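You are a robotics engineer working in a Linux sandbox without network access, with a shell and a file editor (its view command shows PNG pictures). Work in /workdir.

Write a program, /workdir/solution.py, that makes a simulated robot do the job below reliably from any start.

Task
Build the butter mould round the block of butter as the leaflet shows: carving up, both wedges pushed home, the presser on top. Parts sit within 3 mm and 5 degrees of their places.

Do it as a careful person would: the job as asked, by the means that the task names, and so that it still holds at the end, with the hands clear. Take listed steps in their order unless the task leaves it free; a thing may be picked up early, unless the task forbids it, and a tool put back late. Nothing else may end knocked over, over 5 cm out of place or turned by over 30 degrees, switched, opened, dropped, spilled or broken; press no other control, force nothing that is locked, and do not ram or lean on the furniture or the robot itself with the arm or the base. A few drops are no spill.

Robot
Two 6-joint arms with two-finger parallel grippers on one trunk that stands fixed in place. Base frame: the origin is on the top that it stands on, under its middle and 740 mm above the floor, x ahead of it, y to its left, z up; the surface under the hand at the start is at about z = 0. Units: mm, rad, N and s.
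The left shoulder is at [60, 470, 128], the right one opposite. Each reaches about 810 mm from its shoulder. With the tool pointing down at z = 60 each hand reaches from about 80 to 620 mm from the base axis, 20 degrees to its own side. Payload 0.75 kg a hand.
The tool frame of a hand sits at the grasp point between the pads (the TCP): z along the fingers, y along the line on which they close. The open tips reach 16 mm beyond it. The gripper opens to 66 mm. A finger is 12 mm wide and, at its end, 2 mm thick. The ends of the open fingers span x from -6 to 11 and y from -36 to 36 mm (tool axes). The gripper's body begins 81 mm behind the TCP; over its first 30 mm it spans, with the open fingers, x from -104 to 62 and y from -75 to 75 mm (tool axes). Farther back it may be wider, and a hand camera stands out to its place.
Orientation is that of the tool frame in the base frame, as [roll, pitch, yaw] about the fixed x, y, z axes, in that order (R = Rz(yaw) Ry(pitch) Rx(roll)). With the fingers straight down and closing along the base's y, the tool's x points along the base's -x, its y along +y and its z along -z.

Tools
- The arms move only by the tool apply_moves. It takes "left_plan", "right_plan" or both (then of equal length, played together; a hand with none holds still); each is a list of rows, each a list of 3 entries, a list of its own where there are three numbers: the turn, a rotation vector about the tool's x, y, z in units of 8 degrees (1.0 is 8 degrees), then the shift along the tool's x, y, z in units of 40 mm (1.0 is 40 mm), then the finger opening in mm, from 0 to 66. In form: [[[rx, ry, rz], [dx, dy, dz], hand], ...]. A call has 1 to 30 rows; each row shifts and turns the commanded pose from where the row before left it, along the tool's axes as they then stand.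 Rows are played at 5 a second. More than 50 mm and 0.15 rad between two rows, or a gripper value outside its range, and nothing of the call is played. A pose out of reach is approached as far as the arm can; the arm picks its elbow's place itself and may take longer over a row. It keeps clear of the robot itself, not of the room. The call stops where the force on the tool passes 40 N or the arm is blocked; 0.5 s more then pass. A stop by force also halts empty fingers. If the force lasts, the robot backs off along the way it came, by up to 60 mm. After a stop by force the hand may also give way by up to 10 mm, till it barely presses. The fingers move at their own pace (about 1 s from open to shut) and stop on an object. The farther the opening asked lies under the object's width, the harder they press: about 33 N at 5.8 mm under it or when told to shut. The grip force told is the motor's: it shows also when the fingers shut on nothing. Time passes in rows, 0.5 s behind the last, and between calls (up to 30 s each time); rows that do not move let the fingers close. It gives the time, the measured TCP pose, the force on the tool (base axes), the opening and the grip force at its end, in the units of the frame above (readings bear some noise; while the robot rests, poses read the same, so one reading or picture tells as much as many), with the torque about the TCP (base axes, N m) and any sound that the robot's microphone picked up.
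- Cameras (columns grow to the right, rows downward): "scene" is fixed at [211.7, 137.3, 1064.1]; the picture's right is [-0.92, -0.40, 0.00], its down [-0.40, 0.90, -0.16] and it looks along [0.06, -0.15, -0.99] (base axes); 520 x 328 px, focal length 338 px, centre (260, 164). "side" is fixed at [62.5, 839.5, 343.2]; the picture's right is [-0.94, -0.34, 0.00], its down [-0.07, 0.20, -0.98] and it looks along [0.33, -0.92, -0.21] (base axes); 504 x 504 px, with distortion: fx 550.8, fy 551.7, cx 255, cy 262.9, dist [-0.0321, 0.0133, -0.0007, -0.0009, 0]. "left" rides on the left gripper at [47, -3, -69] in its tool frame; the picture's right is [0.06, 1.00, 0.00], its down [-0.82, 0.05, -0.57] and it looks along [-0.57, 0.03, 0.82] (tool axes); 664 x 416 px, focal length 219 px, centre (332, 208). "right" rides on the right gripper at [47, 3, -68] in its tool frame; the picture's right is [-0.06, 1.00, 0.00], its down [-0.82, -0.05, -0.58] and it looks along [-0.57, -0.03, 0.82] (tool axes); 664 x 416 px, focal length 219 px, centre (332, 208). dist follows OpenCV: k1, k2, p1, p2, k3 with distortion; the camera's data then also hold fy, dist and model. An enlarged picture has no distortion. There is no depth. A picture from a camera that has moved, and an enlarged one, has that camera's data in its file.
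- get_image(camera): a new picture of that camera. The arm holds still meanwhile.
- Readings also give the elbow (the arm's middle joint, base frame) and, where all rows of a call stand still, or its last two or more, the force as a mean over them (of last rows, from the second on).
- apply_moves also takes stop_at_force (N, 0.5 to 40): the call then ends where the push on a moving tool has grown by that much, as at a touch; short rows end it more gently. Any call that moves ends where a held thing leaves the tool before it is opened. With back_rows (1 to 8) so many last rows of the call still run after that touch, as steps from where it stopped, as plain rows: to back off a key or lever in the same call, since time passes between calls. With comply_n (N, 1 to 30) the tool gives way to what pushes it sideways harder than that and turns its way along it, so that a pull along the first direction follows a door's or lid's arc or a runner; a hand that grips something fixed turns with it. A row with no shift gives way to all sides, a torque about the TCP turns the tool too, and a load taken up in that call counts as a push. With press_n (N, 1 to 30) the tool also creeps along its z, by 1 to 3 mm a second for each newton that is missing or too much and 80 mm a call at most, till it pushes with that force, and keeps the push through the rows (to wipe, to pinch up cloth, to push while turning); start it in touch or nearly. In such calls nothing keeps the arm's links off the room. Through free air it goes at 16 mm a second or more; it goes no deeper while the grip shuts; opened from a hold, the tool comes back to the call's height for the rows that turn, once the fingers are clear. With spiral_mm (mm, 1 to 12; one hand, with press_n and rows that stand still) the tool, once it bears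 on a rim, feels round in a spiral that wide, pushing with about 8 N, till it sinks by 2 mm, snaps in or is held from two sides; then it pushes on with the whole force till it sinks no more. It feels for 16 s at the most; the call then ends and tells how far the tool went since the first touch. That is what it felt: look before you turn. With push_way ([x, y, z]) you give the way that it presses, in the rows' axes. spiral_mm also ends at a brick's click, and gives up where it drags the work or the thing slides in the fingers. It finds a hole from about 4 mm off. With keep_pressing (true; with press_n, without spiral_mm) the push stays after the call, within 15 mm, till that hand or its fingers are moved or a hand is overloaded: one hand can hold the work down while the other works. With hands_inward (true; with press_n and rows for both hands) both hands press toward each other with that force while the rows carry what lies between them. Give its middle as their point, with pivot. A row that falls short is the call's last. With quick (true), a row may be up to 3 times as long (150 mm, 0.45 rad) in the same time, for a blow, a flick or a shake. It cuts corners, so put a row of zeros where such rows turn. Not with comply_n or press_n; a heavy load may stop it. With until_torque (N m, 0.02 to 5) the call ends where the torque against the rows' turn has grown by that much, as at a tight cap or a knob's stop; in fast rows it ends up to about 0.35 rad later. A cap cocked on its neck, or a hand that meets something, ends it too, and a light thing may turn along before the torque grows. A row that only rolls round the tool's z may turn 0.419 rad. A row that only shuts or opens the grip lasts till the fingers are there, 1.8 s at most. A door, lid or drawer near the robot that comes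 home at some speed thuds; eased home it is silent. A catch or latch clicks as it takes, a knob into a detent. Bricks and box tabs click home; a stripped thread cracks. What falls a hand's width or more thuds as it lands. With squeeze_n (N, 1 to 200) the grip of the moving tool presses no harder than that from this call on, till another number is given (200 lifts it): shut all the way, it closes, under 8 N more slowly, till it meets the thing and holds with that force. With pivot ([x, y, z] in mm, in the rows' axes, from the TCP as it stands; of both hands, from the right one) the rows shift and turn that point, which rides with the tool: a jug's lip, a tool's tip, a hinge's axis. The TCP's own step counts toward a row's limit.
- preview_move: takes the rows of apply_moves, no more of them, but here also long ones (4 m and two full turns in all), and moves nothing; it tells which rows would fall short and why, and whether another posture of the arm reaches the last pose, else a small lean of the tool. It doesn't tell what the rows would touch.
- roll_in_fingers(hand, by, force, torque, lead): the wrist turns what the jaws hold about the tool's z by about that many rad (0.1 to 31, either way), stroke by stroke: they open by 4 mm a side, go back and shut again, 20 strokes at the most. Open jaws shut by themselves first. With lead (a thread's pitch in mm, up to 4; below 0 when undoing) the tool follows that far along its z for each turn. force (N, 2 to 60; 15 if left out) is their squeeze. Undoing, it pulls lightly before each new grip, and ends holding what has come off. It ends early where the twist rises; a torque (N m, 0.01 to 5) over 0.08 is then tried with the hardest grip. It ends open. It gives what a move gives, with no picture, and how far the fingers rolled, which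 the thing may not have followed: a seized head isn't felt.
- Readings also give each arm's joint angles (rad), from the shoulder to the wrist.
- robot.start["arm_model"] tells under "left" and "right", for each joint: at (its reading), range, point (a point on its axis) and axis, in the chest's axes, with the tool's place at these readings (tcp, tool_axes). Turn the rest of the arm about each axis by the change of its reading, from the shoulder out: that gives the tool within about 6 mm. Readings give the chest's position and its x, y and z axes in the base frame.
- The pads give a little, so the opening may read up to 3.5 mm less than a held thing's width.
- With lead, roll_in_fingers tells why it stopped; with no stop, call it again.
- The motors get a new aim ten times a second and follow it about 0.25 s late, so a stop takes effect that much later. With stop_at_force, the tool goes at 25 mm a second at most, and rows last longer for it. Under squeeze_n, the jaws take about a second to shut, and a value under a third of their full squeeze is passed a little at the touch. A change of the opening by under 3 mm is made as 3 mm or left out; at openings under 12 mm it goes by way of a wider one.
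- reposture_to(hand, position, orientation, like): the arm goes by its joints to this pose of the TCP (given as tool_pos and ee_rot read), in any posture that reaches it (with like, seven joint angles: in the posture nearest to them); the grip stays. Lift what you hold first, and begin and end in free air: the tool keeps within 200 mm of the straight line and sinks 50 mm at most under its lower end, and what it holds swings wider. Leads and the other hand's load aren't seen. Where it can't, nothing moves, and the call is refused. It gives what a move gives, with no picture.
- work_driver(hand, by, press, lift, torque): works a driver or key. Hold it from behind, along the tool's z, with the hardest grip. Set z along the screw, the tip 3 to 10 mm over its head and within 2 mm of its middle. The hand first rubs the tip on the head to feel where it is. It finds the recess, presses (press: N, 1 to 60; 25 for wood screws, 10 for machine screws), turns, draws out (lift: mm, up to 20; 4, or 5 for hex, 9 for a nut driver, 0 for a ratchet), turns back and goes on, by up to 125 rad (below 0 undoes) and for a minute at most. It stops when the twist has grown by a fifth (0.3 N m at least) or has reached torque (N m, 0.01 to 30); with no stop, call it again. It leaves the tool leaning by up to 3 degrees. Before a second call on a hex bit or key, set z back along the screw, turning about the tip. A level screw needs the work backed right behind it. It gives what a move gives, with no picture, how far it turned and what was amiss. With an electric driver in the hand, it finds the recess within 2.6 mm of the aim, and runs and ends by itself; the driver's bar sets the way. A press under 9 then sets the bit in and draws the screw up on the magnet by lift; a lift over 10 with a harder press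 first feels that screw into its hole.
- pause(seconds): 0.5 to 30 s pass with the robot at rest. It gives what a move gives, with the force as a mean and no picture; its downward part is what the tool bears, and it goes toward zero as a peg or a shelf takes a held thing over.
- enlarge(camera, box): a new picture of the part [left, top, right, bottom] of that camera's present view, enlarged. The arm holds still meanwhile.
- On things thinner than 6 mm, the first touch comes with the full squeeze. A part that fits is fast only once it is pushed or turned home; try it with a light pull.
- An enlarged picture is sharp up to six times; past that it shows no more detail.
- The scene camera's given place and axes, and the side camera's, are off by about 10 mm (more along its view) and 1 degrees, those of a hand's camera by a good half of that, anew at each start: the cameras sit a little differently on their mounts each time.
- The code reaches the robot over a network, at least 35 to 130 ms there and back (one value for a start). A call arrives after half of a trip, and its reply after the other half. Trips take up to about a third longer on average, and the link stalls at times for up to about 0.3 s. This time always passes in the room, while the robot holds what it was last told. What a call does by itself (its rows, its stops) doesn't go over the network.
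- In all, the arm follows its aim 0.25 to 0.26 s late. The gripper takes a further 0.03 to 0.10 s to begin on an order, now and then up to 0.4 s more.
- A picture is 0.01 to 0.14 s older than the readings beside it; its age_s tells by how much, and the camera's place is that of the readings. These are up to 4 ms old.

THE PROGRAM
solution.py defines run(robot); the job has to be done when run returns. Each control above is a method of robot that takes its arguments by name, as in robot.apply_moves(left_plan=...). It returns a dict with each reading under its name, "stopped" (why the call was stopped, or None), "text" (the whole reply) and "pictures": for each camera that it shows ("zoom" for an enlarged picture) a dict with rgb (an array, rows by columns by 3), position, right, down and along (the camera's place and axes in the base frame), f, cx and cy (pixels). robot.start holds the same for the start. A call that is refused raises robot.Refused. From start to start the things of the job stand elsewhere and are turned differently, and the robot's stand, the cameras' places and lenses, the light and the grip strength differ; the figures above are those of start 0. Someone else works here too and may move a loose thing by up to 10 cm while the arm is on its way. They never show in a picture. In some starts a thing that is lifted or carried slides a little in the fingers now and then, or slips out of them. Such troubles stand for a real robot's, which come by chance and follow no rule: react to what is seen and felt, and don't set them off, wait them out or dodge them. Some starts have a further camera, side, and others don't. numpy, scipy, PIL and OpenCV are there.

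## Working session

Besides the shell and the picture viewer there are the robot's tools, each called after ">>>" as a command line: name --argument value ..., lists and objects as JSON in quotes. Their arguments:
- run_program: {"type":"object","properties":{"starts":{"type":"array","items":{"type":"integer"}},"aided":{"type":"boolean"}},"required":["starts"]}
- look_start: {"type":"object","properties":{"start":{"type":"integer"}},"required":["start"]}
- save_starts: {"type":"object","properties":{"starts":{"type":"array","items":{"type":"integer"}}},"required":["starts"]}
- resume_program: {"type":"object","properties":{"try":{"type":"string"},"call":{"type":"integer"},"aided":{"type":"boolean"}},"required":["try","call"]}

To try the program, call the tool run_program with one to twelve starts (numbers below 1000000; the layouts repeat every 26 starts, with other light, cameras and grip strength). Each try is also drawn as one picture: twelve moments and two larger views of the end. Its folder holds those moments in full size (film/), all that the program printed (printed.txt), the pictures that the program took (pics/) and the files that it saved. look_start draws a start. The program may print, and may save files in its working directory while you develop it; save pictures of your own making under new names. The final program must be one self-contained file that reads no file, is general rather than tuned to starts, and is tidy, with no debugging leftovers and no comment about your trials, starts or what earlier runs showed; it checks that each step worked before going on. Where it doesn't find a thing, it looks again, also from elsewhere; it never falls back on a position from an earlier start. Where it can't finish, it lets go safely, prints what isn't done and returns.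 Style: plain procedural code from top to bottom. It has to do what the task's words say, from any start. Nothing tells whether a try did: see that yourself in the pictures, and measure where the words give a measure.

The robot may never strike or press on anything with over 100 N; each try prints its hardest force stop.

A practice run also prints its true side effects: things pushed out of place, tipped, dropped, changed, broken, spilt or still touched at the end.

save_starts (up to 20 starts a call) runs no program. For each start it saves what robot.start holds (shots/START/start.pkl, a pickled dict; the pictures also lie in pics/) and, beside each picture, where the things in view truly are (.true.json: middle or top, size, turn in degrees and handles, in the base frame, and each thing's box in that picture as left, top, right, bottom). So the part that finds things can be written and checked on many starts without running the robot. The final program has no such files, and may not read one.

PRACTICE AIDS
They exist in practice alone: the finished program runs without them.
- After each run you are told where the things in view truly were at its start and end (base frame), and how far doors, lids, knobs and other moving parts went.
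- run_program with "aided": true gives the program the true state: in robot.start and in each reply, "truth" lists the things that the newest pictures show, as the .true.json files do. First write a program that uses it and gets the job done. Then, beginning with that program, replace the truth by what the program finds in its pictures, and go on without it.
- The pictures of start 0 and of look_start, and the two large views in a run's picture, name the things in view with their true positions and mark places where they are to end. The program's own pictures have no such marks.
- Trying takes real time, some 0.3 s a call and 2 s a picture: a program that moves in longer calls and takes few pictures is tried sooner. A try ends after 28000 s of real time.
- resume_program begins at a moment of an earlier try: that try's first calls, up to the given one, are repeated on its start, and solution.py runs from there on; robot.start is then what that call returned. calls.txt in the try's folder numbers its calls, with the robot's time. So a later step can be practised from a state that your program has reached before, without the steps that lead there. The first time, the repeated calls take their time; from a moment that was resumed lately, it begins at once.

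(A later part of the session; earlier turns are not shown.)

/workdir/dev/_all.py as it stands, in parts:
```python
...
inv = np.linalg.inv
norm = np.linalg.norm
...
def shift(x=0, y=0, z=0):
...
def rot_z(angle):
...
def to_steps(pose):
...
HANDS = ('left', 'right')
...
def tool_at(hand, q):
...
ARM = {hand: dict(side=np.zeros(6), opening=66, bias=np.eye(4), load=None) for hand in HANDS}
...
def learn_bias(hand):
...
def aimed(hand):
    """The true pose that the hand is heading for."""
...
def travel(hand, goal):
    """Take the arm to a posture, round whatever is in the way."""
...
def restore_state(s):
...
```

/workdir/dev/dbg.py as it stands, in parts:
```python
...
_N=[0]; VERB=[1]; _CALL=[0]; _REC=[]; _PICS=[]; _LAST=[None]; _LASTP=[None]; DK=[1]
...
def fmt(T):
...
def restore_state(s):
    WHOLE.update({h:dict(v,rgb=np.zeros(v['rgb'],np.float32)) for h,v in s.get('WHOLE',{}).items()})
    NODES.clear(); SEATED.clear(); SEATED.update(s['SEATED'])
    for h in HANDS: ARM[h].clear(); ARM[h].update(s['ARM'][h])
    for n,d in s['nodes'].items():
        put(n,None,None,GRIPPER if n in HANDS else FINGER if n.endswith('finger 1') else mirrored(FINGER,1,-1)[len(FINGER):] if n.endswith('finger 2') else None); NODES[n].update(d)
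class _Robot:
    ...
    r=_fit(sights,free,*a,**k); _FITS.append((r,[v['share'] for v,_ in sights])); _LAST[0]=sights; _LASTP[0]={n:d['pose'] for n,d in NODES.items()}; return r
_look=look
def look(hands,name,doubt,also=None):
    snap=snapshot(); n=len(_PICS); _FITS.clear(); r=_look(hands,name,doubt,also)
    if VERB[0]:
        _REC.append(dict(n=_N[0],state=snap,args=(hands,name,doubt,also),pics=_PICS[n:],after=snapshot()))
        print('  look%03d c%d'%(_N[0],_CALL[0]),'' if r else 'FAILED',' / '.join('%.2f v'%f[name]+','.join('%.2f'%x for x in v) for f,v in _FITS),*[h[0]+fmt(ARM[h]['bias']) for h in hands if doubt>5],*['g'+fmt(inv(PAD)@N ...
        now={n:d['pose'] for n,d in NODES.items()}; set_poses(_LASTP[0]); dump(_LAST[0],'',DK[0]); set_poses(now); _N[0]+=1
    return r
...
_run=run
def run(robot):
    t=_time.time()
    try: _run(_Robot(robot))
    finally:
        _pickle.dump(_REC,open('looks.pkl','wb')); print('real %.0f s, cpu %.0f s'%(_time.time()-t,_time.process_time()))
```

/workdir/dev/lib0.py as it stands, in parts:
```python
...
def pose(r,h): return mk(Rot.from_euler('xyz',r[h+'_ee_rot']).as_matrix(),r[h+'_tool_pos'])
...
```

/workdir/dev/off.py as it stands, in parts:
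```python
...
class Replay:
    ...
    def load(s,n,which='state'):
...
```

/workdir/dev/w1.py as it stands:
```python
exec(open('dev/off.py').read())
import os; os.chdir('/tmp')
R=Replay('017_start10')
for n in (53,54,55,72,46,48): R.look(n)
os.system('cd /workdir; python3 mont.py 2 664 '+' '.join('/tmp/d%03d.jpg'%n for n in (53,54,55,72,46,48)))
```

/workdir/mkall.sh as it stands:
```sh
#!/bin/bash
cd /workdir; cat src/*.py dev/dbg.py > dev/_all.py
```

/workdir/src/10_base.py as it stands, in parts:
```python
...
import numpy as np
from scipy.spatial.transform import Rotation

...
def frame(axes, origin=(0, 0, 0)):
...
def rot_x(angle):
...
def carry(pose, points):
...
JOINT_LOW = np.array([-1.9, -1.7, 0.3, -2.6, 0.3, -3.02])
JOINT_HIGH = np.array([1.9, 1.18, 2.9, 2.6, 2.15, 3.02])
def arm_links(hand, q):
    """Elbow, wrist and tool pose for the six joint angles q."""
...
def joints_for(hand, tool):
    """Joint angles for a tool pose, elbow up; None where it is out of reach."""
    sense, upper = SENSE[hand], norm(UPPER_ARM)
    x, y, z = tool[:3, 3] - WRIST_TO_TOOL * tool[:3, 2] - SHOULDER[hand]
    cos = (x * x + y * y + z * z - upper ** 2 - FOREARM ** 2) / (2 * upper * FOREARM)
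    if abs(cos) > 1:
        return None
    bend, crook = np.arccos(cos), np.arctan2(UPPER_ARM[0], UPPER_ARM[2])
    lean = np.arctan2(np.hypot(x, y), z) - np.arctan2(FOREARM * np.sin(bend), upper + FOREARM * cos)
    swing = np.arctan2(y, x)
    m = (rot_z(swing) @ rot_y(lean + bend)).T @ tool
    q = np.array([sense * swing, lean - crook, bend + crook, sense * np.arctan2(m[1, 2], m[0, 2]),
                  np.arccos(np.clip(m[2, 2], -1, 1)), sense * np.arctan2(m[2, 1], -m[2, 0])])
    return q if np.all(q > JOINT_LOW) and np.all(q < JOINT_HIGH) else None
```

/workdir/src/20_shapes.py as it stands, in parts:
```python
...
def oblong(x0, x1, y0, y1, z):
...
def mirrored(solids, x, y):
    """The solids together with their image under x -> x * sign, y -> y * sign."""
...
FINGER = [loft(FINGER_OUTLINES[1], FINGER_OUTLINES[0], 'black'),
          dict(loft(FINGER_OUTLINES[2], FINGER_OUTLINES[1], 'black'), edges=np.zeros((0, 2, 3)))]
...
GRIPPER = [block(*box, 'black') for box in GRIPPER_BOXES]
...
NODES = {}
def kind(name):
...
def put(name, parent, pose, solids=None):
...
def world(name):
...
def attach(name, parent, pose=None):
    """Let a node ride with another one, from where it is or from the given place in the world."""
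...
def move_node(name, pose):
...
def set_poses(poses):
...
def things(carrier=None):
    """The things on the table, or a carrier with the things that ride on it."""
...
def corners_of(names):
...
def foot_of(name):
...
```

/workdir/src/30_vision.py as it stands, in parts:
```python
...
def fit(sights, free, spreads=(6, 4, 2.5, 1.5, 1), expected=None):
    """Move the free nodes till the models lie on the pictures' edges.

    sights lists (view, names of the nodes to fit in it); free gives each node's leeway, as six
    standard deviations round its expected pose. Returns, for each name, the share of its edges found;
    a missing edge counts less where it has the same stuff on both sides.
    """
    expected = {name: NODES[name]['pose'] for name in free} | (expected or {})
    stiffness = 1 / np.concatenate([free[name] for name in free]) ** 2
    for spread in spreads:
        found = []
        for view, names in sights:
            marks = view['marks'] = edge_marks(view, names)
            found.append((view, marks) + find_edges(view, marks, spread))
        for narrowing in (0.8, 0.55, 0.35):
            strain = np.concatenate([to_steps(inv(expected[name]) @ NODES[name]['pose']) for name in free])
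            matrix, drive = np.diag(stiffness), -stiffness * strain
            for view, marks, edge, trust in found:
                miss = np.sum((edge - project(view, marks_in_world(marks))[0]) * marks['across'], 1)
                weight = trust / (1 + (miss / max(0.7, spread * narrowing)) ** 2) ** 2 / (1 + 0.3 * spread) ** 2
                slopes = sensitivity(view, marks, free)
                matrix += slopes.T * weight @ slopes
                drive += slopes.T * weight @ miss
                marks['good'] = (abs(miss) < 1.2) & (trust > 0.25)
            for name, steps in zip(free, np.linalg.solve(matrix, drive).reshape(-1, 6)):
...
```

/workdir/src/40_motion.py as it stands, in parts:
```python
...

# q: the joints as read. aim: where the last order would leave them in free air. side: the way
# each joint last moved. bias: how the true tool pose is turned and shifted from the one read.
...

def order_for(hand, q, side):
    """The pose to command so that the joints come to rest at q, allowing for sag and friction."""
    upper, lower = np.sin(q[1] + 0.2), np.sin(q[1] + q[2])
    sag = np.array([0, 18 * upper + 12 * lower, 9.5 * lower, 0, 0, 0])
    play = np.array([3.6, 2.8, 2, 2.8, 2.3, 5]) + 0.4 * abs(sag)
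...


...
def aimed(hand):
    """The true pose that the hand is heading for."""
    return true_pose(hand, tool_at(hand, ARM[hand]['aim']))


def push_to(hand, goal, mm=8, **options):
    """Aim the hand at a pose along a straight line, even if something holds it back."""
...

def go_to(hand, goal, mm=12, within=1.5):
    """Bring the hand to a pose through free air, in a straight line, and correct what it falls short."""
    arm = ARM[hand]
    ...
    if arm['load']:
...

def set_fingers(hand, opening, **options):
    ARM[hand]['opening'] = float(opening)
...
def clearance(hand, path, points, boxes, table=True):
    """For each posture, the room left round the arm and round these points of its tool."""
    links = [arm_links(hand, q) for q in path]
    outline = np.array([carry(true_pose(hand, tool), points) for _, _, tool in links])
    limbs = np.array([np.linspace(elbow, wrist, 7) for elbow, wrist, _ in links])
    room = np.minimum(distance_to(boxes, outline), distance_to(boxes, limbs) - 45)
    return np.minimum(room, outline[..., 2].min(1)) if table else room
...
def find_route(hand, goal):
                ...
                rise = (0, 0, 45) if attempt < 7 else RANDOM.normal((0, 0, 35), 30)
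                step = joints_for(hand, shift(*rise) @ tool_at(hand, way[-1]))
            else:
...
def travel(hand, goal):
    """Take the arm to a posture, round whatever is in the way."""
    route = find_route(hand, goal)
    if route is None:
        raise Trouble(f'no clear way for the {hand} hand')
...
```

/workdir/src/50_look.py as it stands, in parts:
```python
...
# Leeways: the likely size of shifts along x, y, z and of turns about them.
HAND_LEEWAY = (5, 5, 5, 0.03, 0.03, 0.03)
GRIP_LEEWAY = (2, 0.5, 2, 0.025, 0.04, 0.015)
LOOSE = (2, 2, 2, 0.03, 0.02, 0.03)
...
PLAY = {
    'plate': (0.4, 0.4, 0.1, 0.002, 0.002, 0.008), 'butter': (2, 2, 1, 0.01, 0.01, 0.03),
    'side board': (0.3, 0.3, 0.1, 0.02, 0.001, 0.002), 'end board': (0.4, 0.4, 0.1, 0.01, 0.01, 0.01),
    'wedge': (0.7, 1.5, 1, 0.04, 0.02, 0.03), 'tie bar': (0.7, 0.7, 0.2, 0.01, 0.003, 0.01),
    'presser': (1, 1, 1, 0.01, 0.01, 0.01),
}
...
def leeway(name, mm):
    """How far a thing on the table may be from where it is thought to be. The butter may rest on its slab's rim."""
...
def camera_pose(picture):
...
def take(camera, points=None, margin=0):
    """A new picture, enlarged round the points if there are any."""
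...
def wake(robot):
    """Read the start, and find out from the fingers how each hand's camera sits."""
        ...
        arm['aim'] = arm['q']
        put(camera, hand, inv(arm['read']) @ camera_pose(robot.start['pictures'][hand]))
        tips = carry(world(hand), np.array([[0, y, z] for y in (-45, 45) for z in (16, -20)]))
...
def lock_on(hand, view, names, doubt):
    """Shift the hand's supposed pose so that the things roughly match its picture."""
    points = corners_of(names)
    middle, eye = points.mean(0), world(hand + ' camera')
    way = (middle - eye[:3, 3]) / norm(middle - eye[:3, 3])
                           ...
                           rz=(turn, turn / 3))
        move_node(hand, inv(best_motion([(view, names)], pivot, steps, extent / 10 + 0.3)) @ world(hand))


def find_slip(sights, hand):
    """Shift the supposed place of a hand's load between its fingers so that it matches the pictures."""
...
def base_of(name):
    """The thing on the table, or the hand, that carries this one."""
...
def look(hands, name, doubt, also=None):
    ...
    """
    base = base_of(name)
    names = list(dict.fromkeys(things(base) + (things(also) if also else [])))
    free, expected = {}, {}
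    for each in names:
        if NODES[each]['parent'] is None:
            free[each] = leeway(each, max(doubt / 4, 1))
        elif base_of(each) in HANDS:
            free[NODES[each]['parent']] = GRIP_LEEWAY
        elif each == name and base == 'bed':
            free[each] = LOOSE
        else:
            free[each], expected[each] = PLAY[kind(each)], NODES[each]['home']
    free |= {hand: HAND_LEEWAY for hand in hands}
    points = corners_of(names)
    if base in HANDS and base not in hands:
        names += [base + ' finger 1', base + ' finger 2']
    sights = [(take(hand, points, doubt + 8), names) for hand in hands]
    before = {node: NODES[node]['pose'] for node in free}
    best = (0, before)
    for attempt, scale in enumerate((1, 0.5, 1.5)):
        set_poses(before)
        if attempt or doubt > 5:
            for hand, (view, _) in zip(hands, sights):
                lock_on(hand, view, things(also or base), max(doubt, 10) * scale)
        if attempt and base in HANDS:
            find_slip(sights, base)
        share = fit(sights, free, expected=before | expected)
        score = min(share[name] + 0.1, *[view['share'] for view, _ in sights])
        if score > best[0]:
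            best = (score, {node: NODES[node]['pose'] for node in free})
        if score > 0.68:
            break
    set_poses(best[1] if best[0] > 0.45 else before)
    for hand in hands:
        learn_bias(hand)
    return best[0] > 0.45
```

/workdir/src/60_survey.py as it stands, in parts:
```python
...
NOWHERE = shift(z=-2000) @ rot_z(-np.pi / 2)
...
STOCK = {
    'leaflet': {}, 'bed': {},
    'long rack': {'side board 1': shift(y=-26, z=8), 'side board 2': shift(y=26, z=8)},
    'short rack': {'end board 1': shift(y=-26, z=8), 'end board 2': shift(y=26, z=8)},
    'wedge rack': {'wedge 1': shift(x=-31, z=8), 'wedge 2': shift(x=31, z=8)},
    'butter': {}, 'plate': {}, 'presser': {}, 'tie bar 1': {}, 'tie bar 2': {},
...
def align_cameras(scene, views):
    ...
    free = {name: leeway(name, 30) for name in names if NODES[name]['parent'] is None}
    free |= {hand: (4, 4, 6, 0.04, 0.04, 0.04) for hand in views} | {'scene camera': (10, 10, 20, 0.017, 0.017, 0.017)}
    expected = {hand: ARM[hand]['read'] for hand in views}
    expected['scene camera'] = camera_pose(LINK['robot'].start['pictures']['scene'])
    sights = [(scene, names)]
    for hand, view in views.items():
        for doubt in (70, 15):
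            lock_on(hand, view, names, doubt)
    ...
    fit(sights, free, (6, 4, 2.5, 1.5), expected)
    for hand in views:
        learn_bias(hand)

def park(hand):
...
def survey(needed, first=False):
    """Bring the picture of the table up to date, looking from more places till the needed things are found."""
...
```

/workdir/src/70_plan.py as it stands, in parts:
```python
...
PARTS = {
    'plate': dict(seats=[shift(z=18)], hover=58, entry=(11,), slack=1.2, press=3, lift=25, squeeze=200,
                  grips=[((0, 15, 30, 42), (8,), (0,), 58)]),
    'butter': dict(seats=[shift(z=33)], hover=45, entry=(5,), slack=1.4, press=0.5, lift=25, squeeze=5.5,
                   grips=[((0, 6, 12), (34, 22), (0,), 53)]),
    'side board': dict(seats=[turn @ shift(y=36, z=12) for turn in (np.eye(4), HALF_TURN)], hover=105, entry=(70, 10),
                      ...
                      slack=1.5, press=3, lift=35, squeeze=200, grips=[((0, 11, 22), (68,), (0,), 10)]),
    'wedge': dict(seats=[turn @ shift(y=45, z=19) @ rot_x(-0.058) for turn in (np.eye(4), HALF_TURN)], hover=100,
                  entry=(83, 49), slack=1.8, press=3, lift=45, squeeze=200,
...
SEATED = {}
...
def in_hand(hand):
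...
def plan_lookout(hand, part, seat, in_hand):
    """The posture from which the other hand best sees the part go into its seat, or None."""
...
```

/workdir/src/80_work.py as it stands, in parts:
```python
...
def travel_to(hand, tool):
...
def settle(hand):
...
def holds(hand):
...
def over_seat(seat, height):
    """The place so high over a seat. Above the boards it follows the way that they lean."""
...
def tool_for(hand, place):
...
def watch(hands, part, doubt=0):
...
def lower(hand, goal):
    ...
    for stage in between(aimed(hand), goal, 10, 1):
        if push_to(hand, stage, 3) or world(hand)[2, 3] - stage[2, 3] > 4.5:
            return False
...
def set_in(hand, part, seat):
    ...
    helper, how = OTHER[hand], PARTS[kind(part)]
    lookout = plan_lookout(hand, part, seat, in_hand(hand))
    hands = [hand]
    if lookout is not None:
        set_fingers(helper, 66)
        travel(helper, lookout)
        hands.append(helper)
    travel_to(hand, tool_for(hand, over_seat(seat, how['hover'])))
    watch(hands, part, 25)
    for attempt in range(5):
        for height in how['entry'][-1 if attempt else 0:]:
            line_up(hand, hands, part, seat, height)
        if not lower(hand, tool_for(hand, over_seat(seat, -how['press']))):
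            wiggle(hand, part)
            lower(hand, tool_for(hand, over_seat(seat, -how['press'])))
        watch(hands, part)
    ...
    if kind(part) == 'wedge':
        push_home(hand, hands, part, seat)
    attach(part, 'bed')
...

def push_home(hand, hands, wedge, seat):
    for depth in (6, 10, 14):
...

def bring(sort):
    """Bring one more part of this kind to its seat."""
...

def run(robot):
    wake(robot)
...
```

View /workdir/runs/018_start10/film.png

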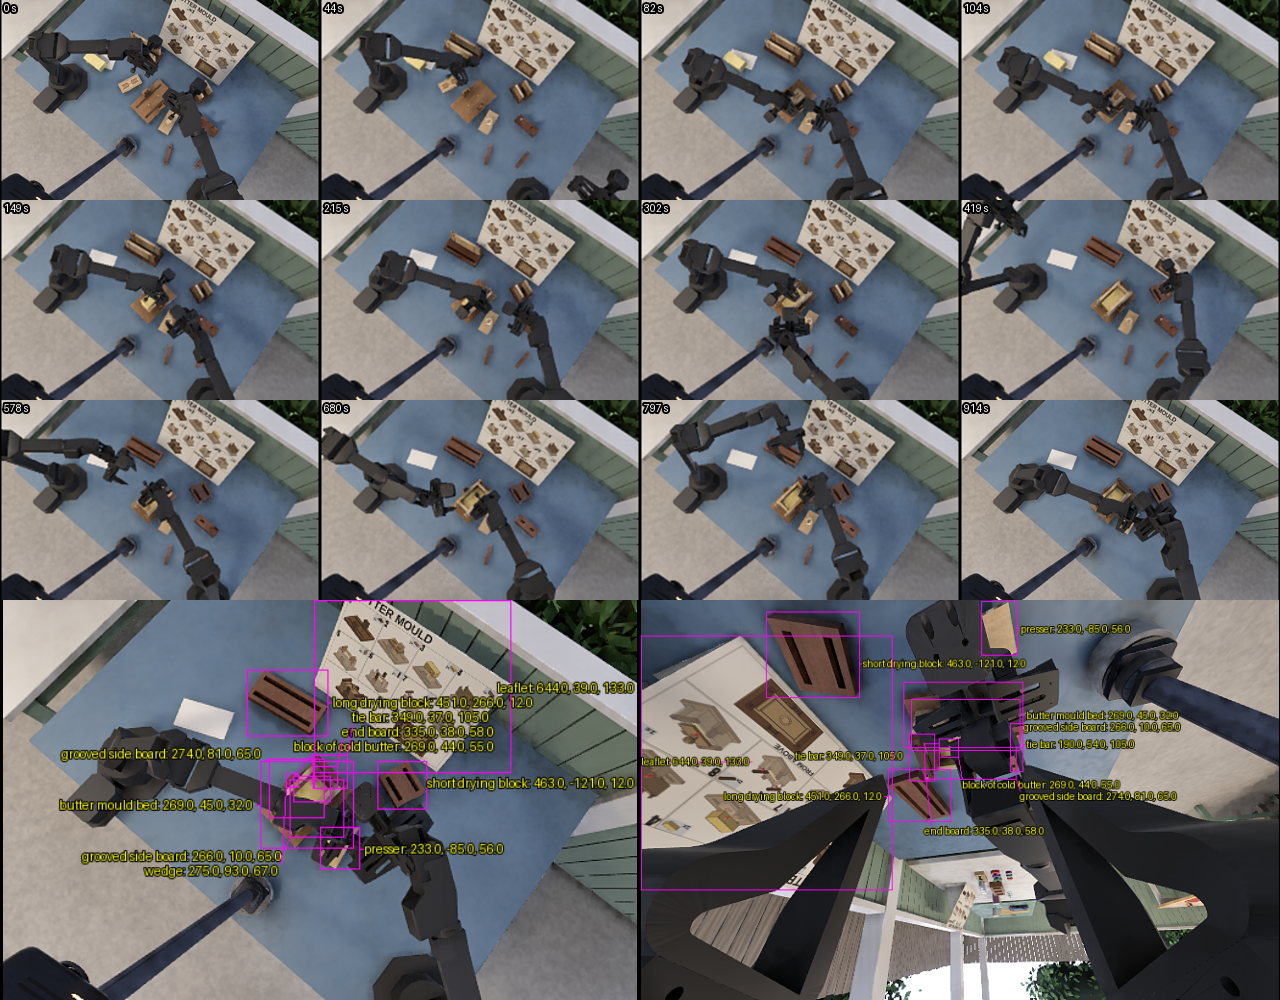

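```bash
cd /workdir && cat > dev/j1.py <<'E'
exec(open('dev/off.py').read())
from scipy.optimize import least_squares
rec=[r for run in('017_start10','018_start10') for r in pickle.load(open(f'runs/{run}/looks.pkl','rb'))]
BED=shift(269,44.5)@rot_z(np.radians(173))
for h in HANDS:
    D=[]
    for r in rec:
        if r['args'][3]=='bed' and h in r['args'][0] and len(r['args'][0])==2:
            restore_state(r['after']); q=ARM[h]['q']
            if D and norm(D[-1][0]-q)<0.1: D.pop()
            D.append((q,BED@inv(world('bed'))@world(h),r['n'],ARM[h]['load']))
    def model(p,q):
        up,lo=np.sin(q[1]+0.2),np.sin(q[1]+q[2])
        d=p[:6].copy(); d[1]+=p[6]*(18*up+12*lo)/1000; d[2]+=p[7]*9.5*lo/1000; d[4]+=p[8]*np.sin(q[1]+q[2]+q[4])
        return shift(*p[9:12])@tool_at(h,q+d)
    for name,idx in(('none',[]),('offsets',range(6)),('+sag',range(9)),('+base',range(12))):
        idx=list(idx)
        def res(x):
            p=np.zeros(12); p[idx]=x
            return np.concatenate([to_steps(inv(model(p,q))@T)*(1,1,1,150,150,150) for q,T,*_ in D])
        x=least_squares(res,np.zeros(len(idx))).x if idx else []
        e=res(x).reshape(-1,6); print(h,len(D),name,'mm max %.1f rms %.1f'%(norm(e[:,:3],axis=1).max(),norm(e[:,:3],axis=1).mean()),'deg max %.1f'%np.degrees(norm(e[:,3:],axis=1).max()/150),np.round(np.array(x)*1000)[:9],np.round(x[9:],1))
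E
python3 dev/j1.py
```

```text
left 19 none mm max 9.6 rms 6.7 deg max 3.9 [] []
left 19 offsets mm max 3.3 rms 1.4 deg max 0.8 [ -5. -16.  16.  41. -29. -41.] []
left 19 +sag mm max 3.3 rms 1.2 deg max 0.8 [ -5. -24.  12.  41. -30. -41. 357. 623. -11.] []
left 19 +base mm max 1.0 rms 0.6 deg max 0.7 [ -3.  -1.  -9.  40. -26. -39. -70. 863.  -3.] [-1.3  4.1  0.5]
right 24 none mm max 13.9 rms 8.9 deg max 3.7 [] []
right 24 offsets mm max 3.4 rms 1.7 deg max 0.7 [ 17. -16.  18.  -9. -44.  57.] []
right 24 +sag mm max 3.0 rms 1.7 deg max 0.9 [  17.  -24.   24.   -9.  -44.   57.  338. -545.   -7.] []
right 24 +base mm max 1.6 rms 0.7 deg max 0.4 [   -4.    -8.    18.    -4.   -37.    36.    96. -1843.    -4.] [-10.6   1.6  -0.3]
```

```bash
cd /workdir && cd runs/018_start10 && python3 ../../mont.py 1 1328 d514.jpg d515.jpg d509.jpg && mv m.png ../../m.png 2>/dev/null; ls -la ../../m.png
```

```text
-rw-r--r-- 1 agent agent 2512503 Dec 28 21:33 ../../m.png
```

```bash
cd /workdir && cat mont.py; python3 mont.py 1 1328 runs/018_start10/d514.jpg runs/018_start10/d515.jpg runs/018_start10/d509.jpg; ls -la m.png
```

```text
import sys, cv2, numpy as np
def mont(files, out, cols=3, w=None):
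    ims=[cv2.imread(f) if isinstance(f,str) else f for f in files]
    if w: ims=[cv2.resize(i,(w,int(i.shape[0]*w/i.shape[1])),interpolation=cv2.INTER_AREA if i.shape[1]>w else cv2.INTER_CUBIC) for i in ims]
    H=max(i.shape[0] for i in ims); W=max(i.shape[1] for i in ims)
    rows=(len(ims)+cols-1)//cols
    m=np.zeros((rows*H,cols*W,3),np.uint8)
    for k,i in enumerate(ims):
        m[k//cols*H:k//cols*H+i.shape[0],k%cols*W:k%cols*W+i.shape[1]]=i
        if isinstance(files[k],str): cv2.putText(m,files[k].split('/')[-1][:-4],(k%cols*W+3,k//cols*H+14),0,0.5,(0,255,255),1)
    cv2.imwrite(out,m)
if __name__=='__main__':
    mont(sys.argv[3:],'/workdir/m.png',int(sys.argv[1]),int(sys.argv[2]) or None)
-rw-r--r-- 1 agent agent 2512503 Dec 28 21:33 m.png
```

View /workdir/m.png

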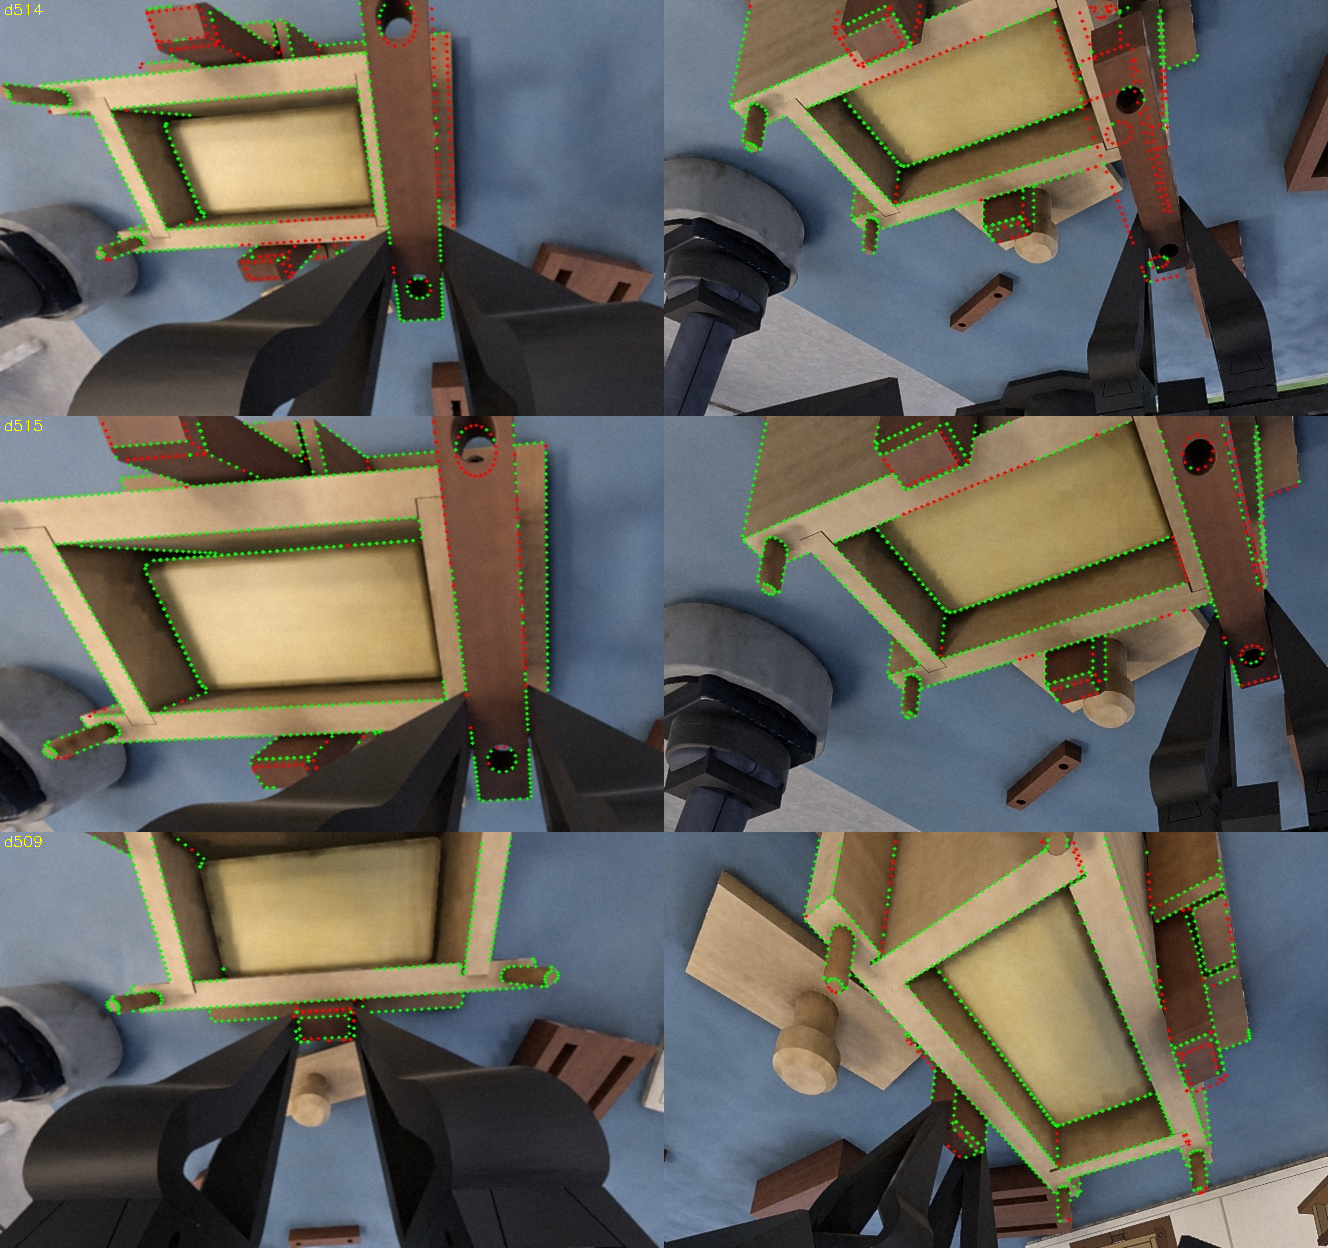

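```bash
cd /workdir && cp -r src /tmp/src_before_kalman && python3 - <<'E'
p='src/10_base.py'; s=open(p).read()
s=s.replace('''    q = np.array([sense * swing, lean - crook, bend + crook, sense * np.arctan2(m[1, 2], m[0, 2]),
                  np.arccos(np.clip(m[2, 2], -1, 1)), sense * np.arctan2(m[2, 1], -m[2, 0])])
    return q if np.all(q > JOINT_LOW) and np.all(q < JOINT_HIGH) else None
''','''    return np.array([sense * swing, lean - crook, bend + crook, sense * np.arctan2(m[1, 2], m[0, 2]),
                     np.arccos(np.clip(m[2, 2], -1, 1)), sense * np.arctan2(m[2, 1], -m[2, 0])])
''')
open(p,'w').write(s)

p='src/40_motion.py'; s=open(p).read()
old=s[s.index('# q: the joints as read.'):s.index('def order_for(')]
new='''# q: the joints as read. aim: where the last order would leave them in free air. side: the way each joint
# last moved. errors: what the six readings and the shoulder's place are off by, and spread: the covariance
# of that. bias: how the true tool pose is turned and shifted beyond that, where the hand now is.
ARM = {hand: dict(side=np.zeros(6), opening=66, load=None, errors=np.zeros(9), bias=np.eye(4),
                  spread=np.diag([0.015, 0.02, 0.02, 0.04, 0.04, 0.04, 5, 5, 1]) ** 2) for hand in HANDS}
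LINK = {}
# How far a hand may be from where even a well known arm puts it.
HAND_LEEWAY = np.array([2.5, 2.5, 2.5, 0.012, 0.012, 0.012])


class Trouble(Exception):
    """A step did not work."""


def model_pose(hand, q, errors):
    return shift(*errors[6:]) @ tool_at(hand, q + errors[:6])


def true_pose(hand, q):
    tool, bias = model_pose(hand, q, ARM[hand]['errors']), ARM[hand]['bias']
    return frame(bias[:3, :3] @ tool[:3, :3], tool[:3, 3] + bias[:3, 3])


def reach(hand, tool):
    """Joint readings at which the hand truly has this pose, or None."""
    bias, errors = ARM[hand]['bias'], ARM[hand]['errors']
    q = joints_for(hand, frame(bias[:3, :3].T @ tool[:3, :3], tool[:3, 3] - bias[:3, 3] - errors[6:]))
    if q is None or np.any(q - errors[:6] < JOINT_LOW) or np.any(q - errors[:6] > JOINT_HIGH):
        return None
    return q - errors[:6]


def hand_doubt(hand):
    """How each error of the arm moves the hand where it now is, and the covariance of the hand's pose."""
    arm = ARM[hand]
    back = inv(model_pose(hand, arm['q'], arm['errors']))
    slopes = np.transpose([to_steps(back @ model_pose(hand, arm['q'], arm['errors'] + step)) * 1e4
                           for step in np.eye(9) / 1e4])
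    return slopes, slopes @ arm['spread'] @ slopes.T + np.diag(HAND_LEEWAY ** 2)


def learn(hand, lasting):
    """Take over the hand's pose as the cameras saw it: for this place, or also as a lesson on the arm's errors."""
    arm, seen = ARM[hand], world(hand)
    if lasting:
        slopes, doubt = hand_doubt(hand)
        gain = arm['spread'] @ slopes.T @ inv(doubt)
        arm['errors'] = arm['errors'] + gain @ to_steps(inv(model_pose(hand, arm['q'], arm['errors'])) @ seen)
        arm['spread'] = arm['spread'] - gain @ slopes @ arm['spread']
    tool = model_pose(hand, arm['q'], arm['errors'])
    arm['bias'] = frame(seen[:3, :3] @ tool[:3, :3].T, seen[:3, 3] - tool[:3, 3])


def note(reply):
    """Take over the readings of a reply."""
    for hand in HANDS:
        if hand + '_tool_pos' in reply:
            arm = ARM[hand]
            arm['q'], arm['gap'] = np.delete(reply[hand + '_joint angles'], 2), reply[hand + '_finger_gap']
            arm['force'] = np.array(reply[hand + '_wrist_force'])
            put(hand, None, true_pose(hand, arm['q']), GRIPPER)
            put(hand + ' finger 1', hand, shift(y=arm['gap'] / 2), FINGER)
            put(hand + ' finger 2', hand, shift(y=-arm['gap'] / 2), mirrored(FINGER, 1, -1)[len(FINGER):])


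'''
s=s.replace(old,new)
s=s.replace("return true_pose(hand, tool_at(hand, ARM[hand]['aim']))","return true_pose(hand, ARM[hand]['aim'])")
old=s[s.index('def go_to('):s.index('def set_fingers(')]
new='''def blame(hand, points, miss):
    """The joint errors that explain a miss of these points of the tool. Each joint that moves brings in
    a small error of its own, so as few of them are blamed as will do."""
    q = ARM[hand]['q']
    moved = [carry(true_pose(hand, q + step), points) - carry(true_pose(hand, q), points) for step in np.eye(6) / 1e3]
    slopes, miss = (np.array(moved) * (1, 1, 0.5)).reshape(6, -1).T * 1e3, (miss * (1, 1, 0.5)).ravel()
    options = []
    for used in itertools.product((0, 1), repeat=6):
        some = slopes * used
        error = np.linalg.solve(some.T @ some + 4e3 * np.eye(6), some.T @ miss)
        options.append((norm(miss - some @ error) ** 2 + norm(0.002 * some) ** 2 + 4e3 * error @ error, error))
    return min(options, key=lambda option: option[0])[1]


def go_to(hand, goal, mm=12, within=1.5):
    """Bring the hand to a pose through free air, in a straight line, and correct what it falls short."""
    arm = ARM[hand]
    points = oblong(-8, 8, -30, 30, 13)
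    if arm['load']:
        points = carry(inv(world(hand)) @ world(arm['load']), foot_of(arm['load']))
    for tries_left in range(5, -1, -1):
        if push_to(hand, goal, mm):
            raise Trouble(f'the {hand} hand met something')
        miss = carry(world(hand), points) - carry(goal, points)
        error = blame(hand, points, miss)
        if norm(miss * (1, 1, 0.5), axis=1).max() < within or not error.any() or not tries_left:
            return
        arm['aim'] = arm['aim'] + 0.85 * error


'''
s=s.replace(old,new)
s=s.replace('''    links = [arm_links(hand, q) for q in path]
    outline = np.array([carry(true_pose(hand, tool), points) for _, _, tool in links])
    limbs = np.array([np.linspace(elbow, wrist, 7) for elbow, wrist, _ in links])
''','''    outline = np.array([carry(true_pose(hand, q), points) for q in path])
    limbs = np.array([np.linspace(*arm_links(hand, q)[:2], 7) for q in path])
''')
s=s.replace("step = joints_for(hand, shift(*rise) @ tool_at(hand, way[-1]))","step = reach(hand, shift(*rise) @ true_pose(hand, way[-1]))")
s=s.replace('''    """Take the arm to a posture, round whatever is in the way."""
    route''','''    """Take the arm to a posture, round whatever is in the way."""
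    ARM[hand]['bias'] = np.eye(4)
    route''')
open(p,'w').write(s)

p='src/50_look.py'; s=open(p).read()
s=s.replace("HAND_LEEWAY = (5, 5, 5, 0.03, 0.03, 0.03)\n","")
s=s.replace("put(camera, hand, inv(arm['read']) @ camera_pose(robot.start['pictures'][hand]))","put(camera, hand, inv(world(hand)) @ camera_pose(robot.start['pictures'][hand]))")
open(p,'w').write(s)
E
grep -n "read'\]\|learn_bias\|true_pose\|HAND_LEEWAY\|joints_for" src/*.py | grep -v "^src/40"
```

```text
src/10_base.py:107:def joints_for(hand, tool):
src/50_look.py:118:    free |= {hand: HAND_LEEWAY for hand in hands}
src/50_look.py:140:        learn_bias(hand)
src/60_survey.py:166:    expected = {hand: ARM[hand]['read'] for hand in views}
src/60_survey.py:175:            move_node(hand, true_pose(hand, ARM[hand]['read']))
src/60_survey.py:179:        learn_bias(hand)
src/70_plan.py:214:    known = knowledge(hand) + np.diag(np.tile(1 / np.array(HAND_LEEWAY) ** 2, 3))
src/70_plan.py:217:        move_node(helper, true_pose(helper, tool_at(helper, q)))
```

```bash
cd /workdir && python3 - <<'E'
p='src/10_base.py'; s=open(p).read()
s=s.replace("from scipy.spatial.transform import Rotation","from scipy.linalg import block_diag\nfrom scipy.spatial.transform import Rotation")
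open(p,'w').write(s)

p='src/30_vision.py'; s=open(p).read()
s=s.replace("    stiffness = 1 / np.concatenate([free[name] for name in free]) ** 2\n","    stiffness = inv(block_diag(*[each if np.ndim(each) == 2 else np.diag(each) ** 2 for each in free.values()]))\n")
s=s.replace("matrix, drive = np.diag(stiffness), -stiffness * strain","matrix, drive = stiffness.copy(), -stiffness @ strain")
s=s.replace('''free gives each node's leeway, as six
    standard deviations round its expected pose. Returns, for each name, the share of its edges found;
    a missing edge counts less where it has the same stuff on both sides.''','''free gives each node's leeway round its
    expected pose, as six standard deviations or as a covariance. Returns, for each name, the share of its
    edges found; a missing edge counts less where it has the same stuff on both sides.''')
open(p,'w').write(s)

p='src/50_look.py'; s=open(p).read()
s=s.replace('''    """Shift the hand's supposed pose so that the things roughly match its picture."""
    points = corners_of(names)
    middle, eye = points.mean(0), world(hand + ' camera')''','''    """Shift the hand's supposed pose so that the things roughly match its picture. Returns by how much."""
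    middle, eye = corners_of(names).mean(0), world(hand + ' camera')''')
s=s.replace('''pivot, steps, extent / 10 + 0.3)) @ world(hand))
''','''pivot, steps, extent / 10 + 0.3)) @ world(hand))
    return norm((carry(world(hand + ' camera') @ inv(eye), middle) - middle) @ pivot[:3, :2])
''')
old=s[s.index("    base = base_of(name)\n    names = list"):]
new='''    base = base_of(name)
    names = list(dict.fromkeys(things(base) + (things(also) if also else [])))
    free, expected = {hand: hand_doubt(hand)[1] for hand in hands}, {}
    standing = [each for each in names if NODES[each]['parent'] is None]
    for each in names:
        if base_of(each) in HANDS:
            free[NODES[each]['parent']] = GRIP_LEEWAY
        elif each == name and base == 'bed':
            free[each] = LOOSE
        elif each not in standing:
            free[each], expected[each] = PLAY[kind(each)], NODES[each]['home']
    points = corners_of(names)
    if base in HANDS and base not in hands:
        names += [base + ' finger 1', base + ' finger 2']
    sights = [(take(hand, points, doubt + 8), names) for hand in hands]
    before = {node: NODES[node]['pose'] for node in [*free, *standing]}
    best = (0, before)
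    for attempt, scale in enumerate((0.5, 1, 1.6)):
        set_poses(before)
        room = 1
        if attempt or doubt > 5:
            jumps = [lock_on(hand, view, things(also or base), max(doubt, 10) * scale)
                     for hand, (view, _) in zip(hands, sights)]
            room = max(3, min(jumps) - 4)
        if attempt and base in HANDS:
            find_slip(sights, base)
        share = fit(sights, free | {each: leeway(each, room) for each in standing}, expected=before | expected)
        score = min(share[name] + 0.1, *[view['share'] for view, _ in sights])
        if score > best[0]:
            best = (score, {node: NODES[node]['pose'] for node in before})
        if score > 0.75:
            break
    set_poses(best[1] if best[0] > 0.5 else before)
    for hand in hands:
        learn(hand, doubt > 5 and best[0] > 0.75 and base not in HANDS + ('wedge rack',) or doubt > 5 and best[0] > 0.75 and also)
    return best[0] > 0.5
'''
new=new.replace("learn(hand, doubt > 5 and best[0] > 0.75 and base not in HANDS + ('wedge rack',) or doubt > 5 and best[0] > 0.75 and also)","learn(hand, standing and doubt > 5 and best[0] > 0.75)")
s=s.replace(old,new)
open(p,'w').write(s)

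p='src/60_survey.py'; s=open(p).read()
s=s.replace('''    free |= {hand: (4, 4, 6, 0.04, 0.04, 0.04) for hand in views} | {'scene camera': (10, 10, 20, 0.017, 0.017, 0.017)}
    expected = {hand: ARM[hand]['read'] for hand in views}
    expected['scene camera'] = camera_pose(LINK['robot'].start['pictures']['scene'])
''','''    free |= {hand: hand_doubt(hand)[1] for hand in views} | {'scene camera': (10, 10, 20, 0.017, 0.017, 0.017)}
    expected = {hand: world(hand) for hand in views} | {'scene camera': NODES['scene camera']['home']}
''')
s=s.replace('''            move_node(hand, true_pose(hand, ARM[hand]['read']))
            expected[hand] = world(hand)
''','''            move_node(hand, expected[hand])
''')
s=s.replace('''    for hand in views:
        learn_bias(hand)''','''    for hand, view in views.items():
        learn(hand, any(view is seen for seen, _ in sights))''')
open(p,'w').write(s)

p='src/70_plan.py'; s=open(p).read()
s=s.replace("np.tile(1 / np.array(HAND_LEEWAY) ** 2, 3)","np.tile((2 * HAND_LEEWAY) ** -2, 3)")
s=s.replace("true_pose(helper, tool_at(helper, q))","true_pose(helper, q)")
s=s.replace("shift(y=45, z=19) @ rot_x(-0.058)","shift(y=45, z=18.3) @ rot_x(-0.058)")
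open(p,'w').write(s)

p='src/80_work.py'; s=open(p).read()
s=s.replace('''    lookout = plan_lookout(hand, part, seat, in_hand(hand))
    hands = [hand]
    if lookout is not None:
        set_fingers(helper, 66)
        travel(helper, lookout)
        hands.append(helper)
    travel_to(hand, tool_for(hand, over_seat(seat, how['hover'])))
''','''    travel_to(hand, tool_for(hand, over_seat(seat, how['hover'])))
    lookout = plan_lookout(hand, part, seat, in_hand(hand))
    hands = [hand]
    if lookout is not None:
        set_fingers(helper, 66)
        travel(helper, lookout)
        hands.append(helper)
''')
old=s[s.index("def push_home("):s.index("def bring(")]
new='''def push_home(hand, hands, wedge):
    """Push a wedge down firmly: the arm gives like a spring, with about a newton for each millimetre."""
    resting = aimed(hand)
    push_to(hand, shift(z=-16) @ resting, 2.5)
    settle(hand)
    push_to(hand, world(hand), 3)
    watch(hands, wedge)


'''
s=s.replace(old,new).replace("push_home(hand, hands, part, seat)","push_home(hand, hands, part)")
s=s.replace("world(hand)[2, 3] - stage[2, 3] > 4.5","world(hand)[2, 3] - stage[2, 3] > 5.5")
old=s[s.index("def run(robot):"):]
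new='''def recover(sort):
    """After trouble: draw the hands back and look at the table again."""
    for hand in HANDS:
        arm = ARM[hand]
        settle(hand)
        if arm['load'] and not holds(hand):
            attach(arm['load'], None, NOWHERE)
            arm['load'] = None
    for hand in HANDS:
        part = ARM[hand]['load']
        if part:
            place = inv(world('bed')) @ world(part)
            top = PARTS[kind(part)]['hover'] + PARTS[kind(part)]['seats'][0][2, 3]
            if norm(place[:2, 3]) < 130 and place[2, 3] < top:
                push_to(hand, shift(z=top - place[2, 3]) @ aimed(hand), 5)
    survey(['bed'] + [name for name in NODES if kind(name) == sort])


def build():
    for sort, how in PARTS.items():
        troubles = 0
        while sum(kind(name) == sort for name in SEATED) < len(how['seats']):
            try:
                bring(sort)
            except Trouble as trouble:
                print('TROUBLE', trouble)
                troubles += 1
                if troubles > 3:
                    raise
                recover(sort)
    for hand in HANDS:
        park(hand)


def run(robot):
    wake(robot)
    for name, contents in STOCK.items():
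        put(name, None, NOWHERE)
        for part, pose in contents.items():
            put(part, name, pose)
    survey([name for name in STOCK if name != 'leaflet'], True)
    build()
'''
s=s.replace(old,new)
open(p,'w').write(s)

p='dev/dbg.py'; s=open(p).read()
s=s.replace("*[h[0]+fmt(ARM[h]['bias']) for h in hands if doubt>5]","*[h[0]+fmt(inv(true_pose_of(snap,h))@world(h)) for h in hands if doubt>5]")
s=s.replace("_look=look\n","_look=look\ndef true_pose_of(snap,h): return snap['nodes'][h]['pose']\n")
s=s.replace("    for h in HANDS: ARM[h].clear(); ARM[h].update(s['ARM'][h])","    for h in HANDS: ARM[h].update(errors=np.zeros(9),spread=np.diag([0.015, 0.02, 0.02, 0.04, 0.04, 0.04, 5, 5, 1]) ** 2); ARM[h].update(s['ARM'][h])")
s=s.replace("    try: _run(_Robot(robot))\n","    try: _run(_Robot(robot))\n    except Trouble as e: print('GAVE UP',e)\n")
s=s.replace("print('real %.0f s, cpu %.0f s'%(_time.time()-t,_time.process_time()))","print('\\n'*1500+'real %.0f s, cpu %.0f s'%(_time.time()-t,_time.process_time()),'seated',len(SEATED),'looks',_N[0])")
open(p,'w').write(s)
E
./mkall.sh; python3 dev/w1.py; ./build.sh dev/dbg.py
```

```text
  look053 c0  0.62 v0.65 / 0.61 v0.66 / 0.31 v0.44 r[-1.5 -5.7 6.7|1.8 -0.3 1.4] go
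  look054 c0  0.48 v0.77 / 0.64 v0.80 / 0.64 v0.80 go
  look055 c0  0.67 v0.84 go
  look072 c0  0.56 v0.74 / 0.43 v0.70 / 0.44 v0.70 r[-1.7 -2.8 2.4|0.1 1.0 -0.6] go
  look046 c0  0.85 v0.90 r[2.1 2.3 2.0|0.9 0.2 -1.2] go
  look048 c0  0.79 v0.86 go
1710 solution.py
```

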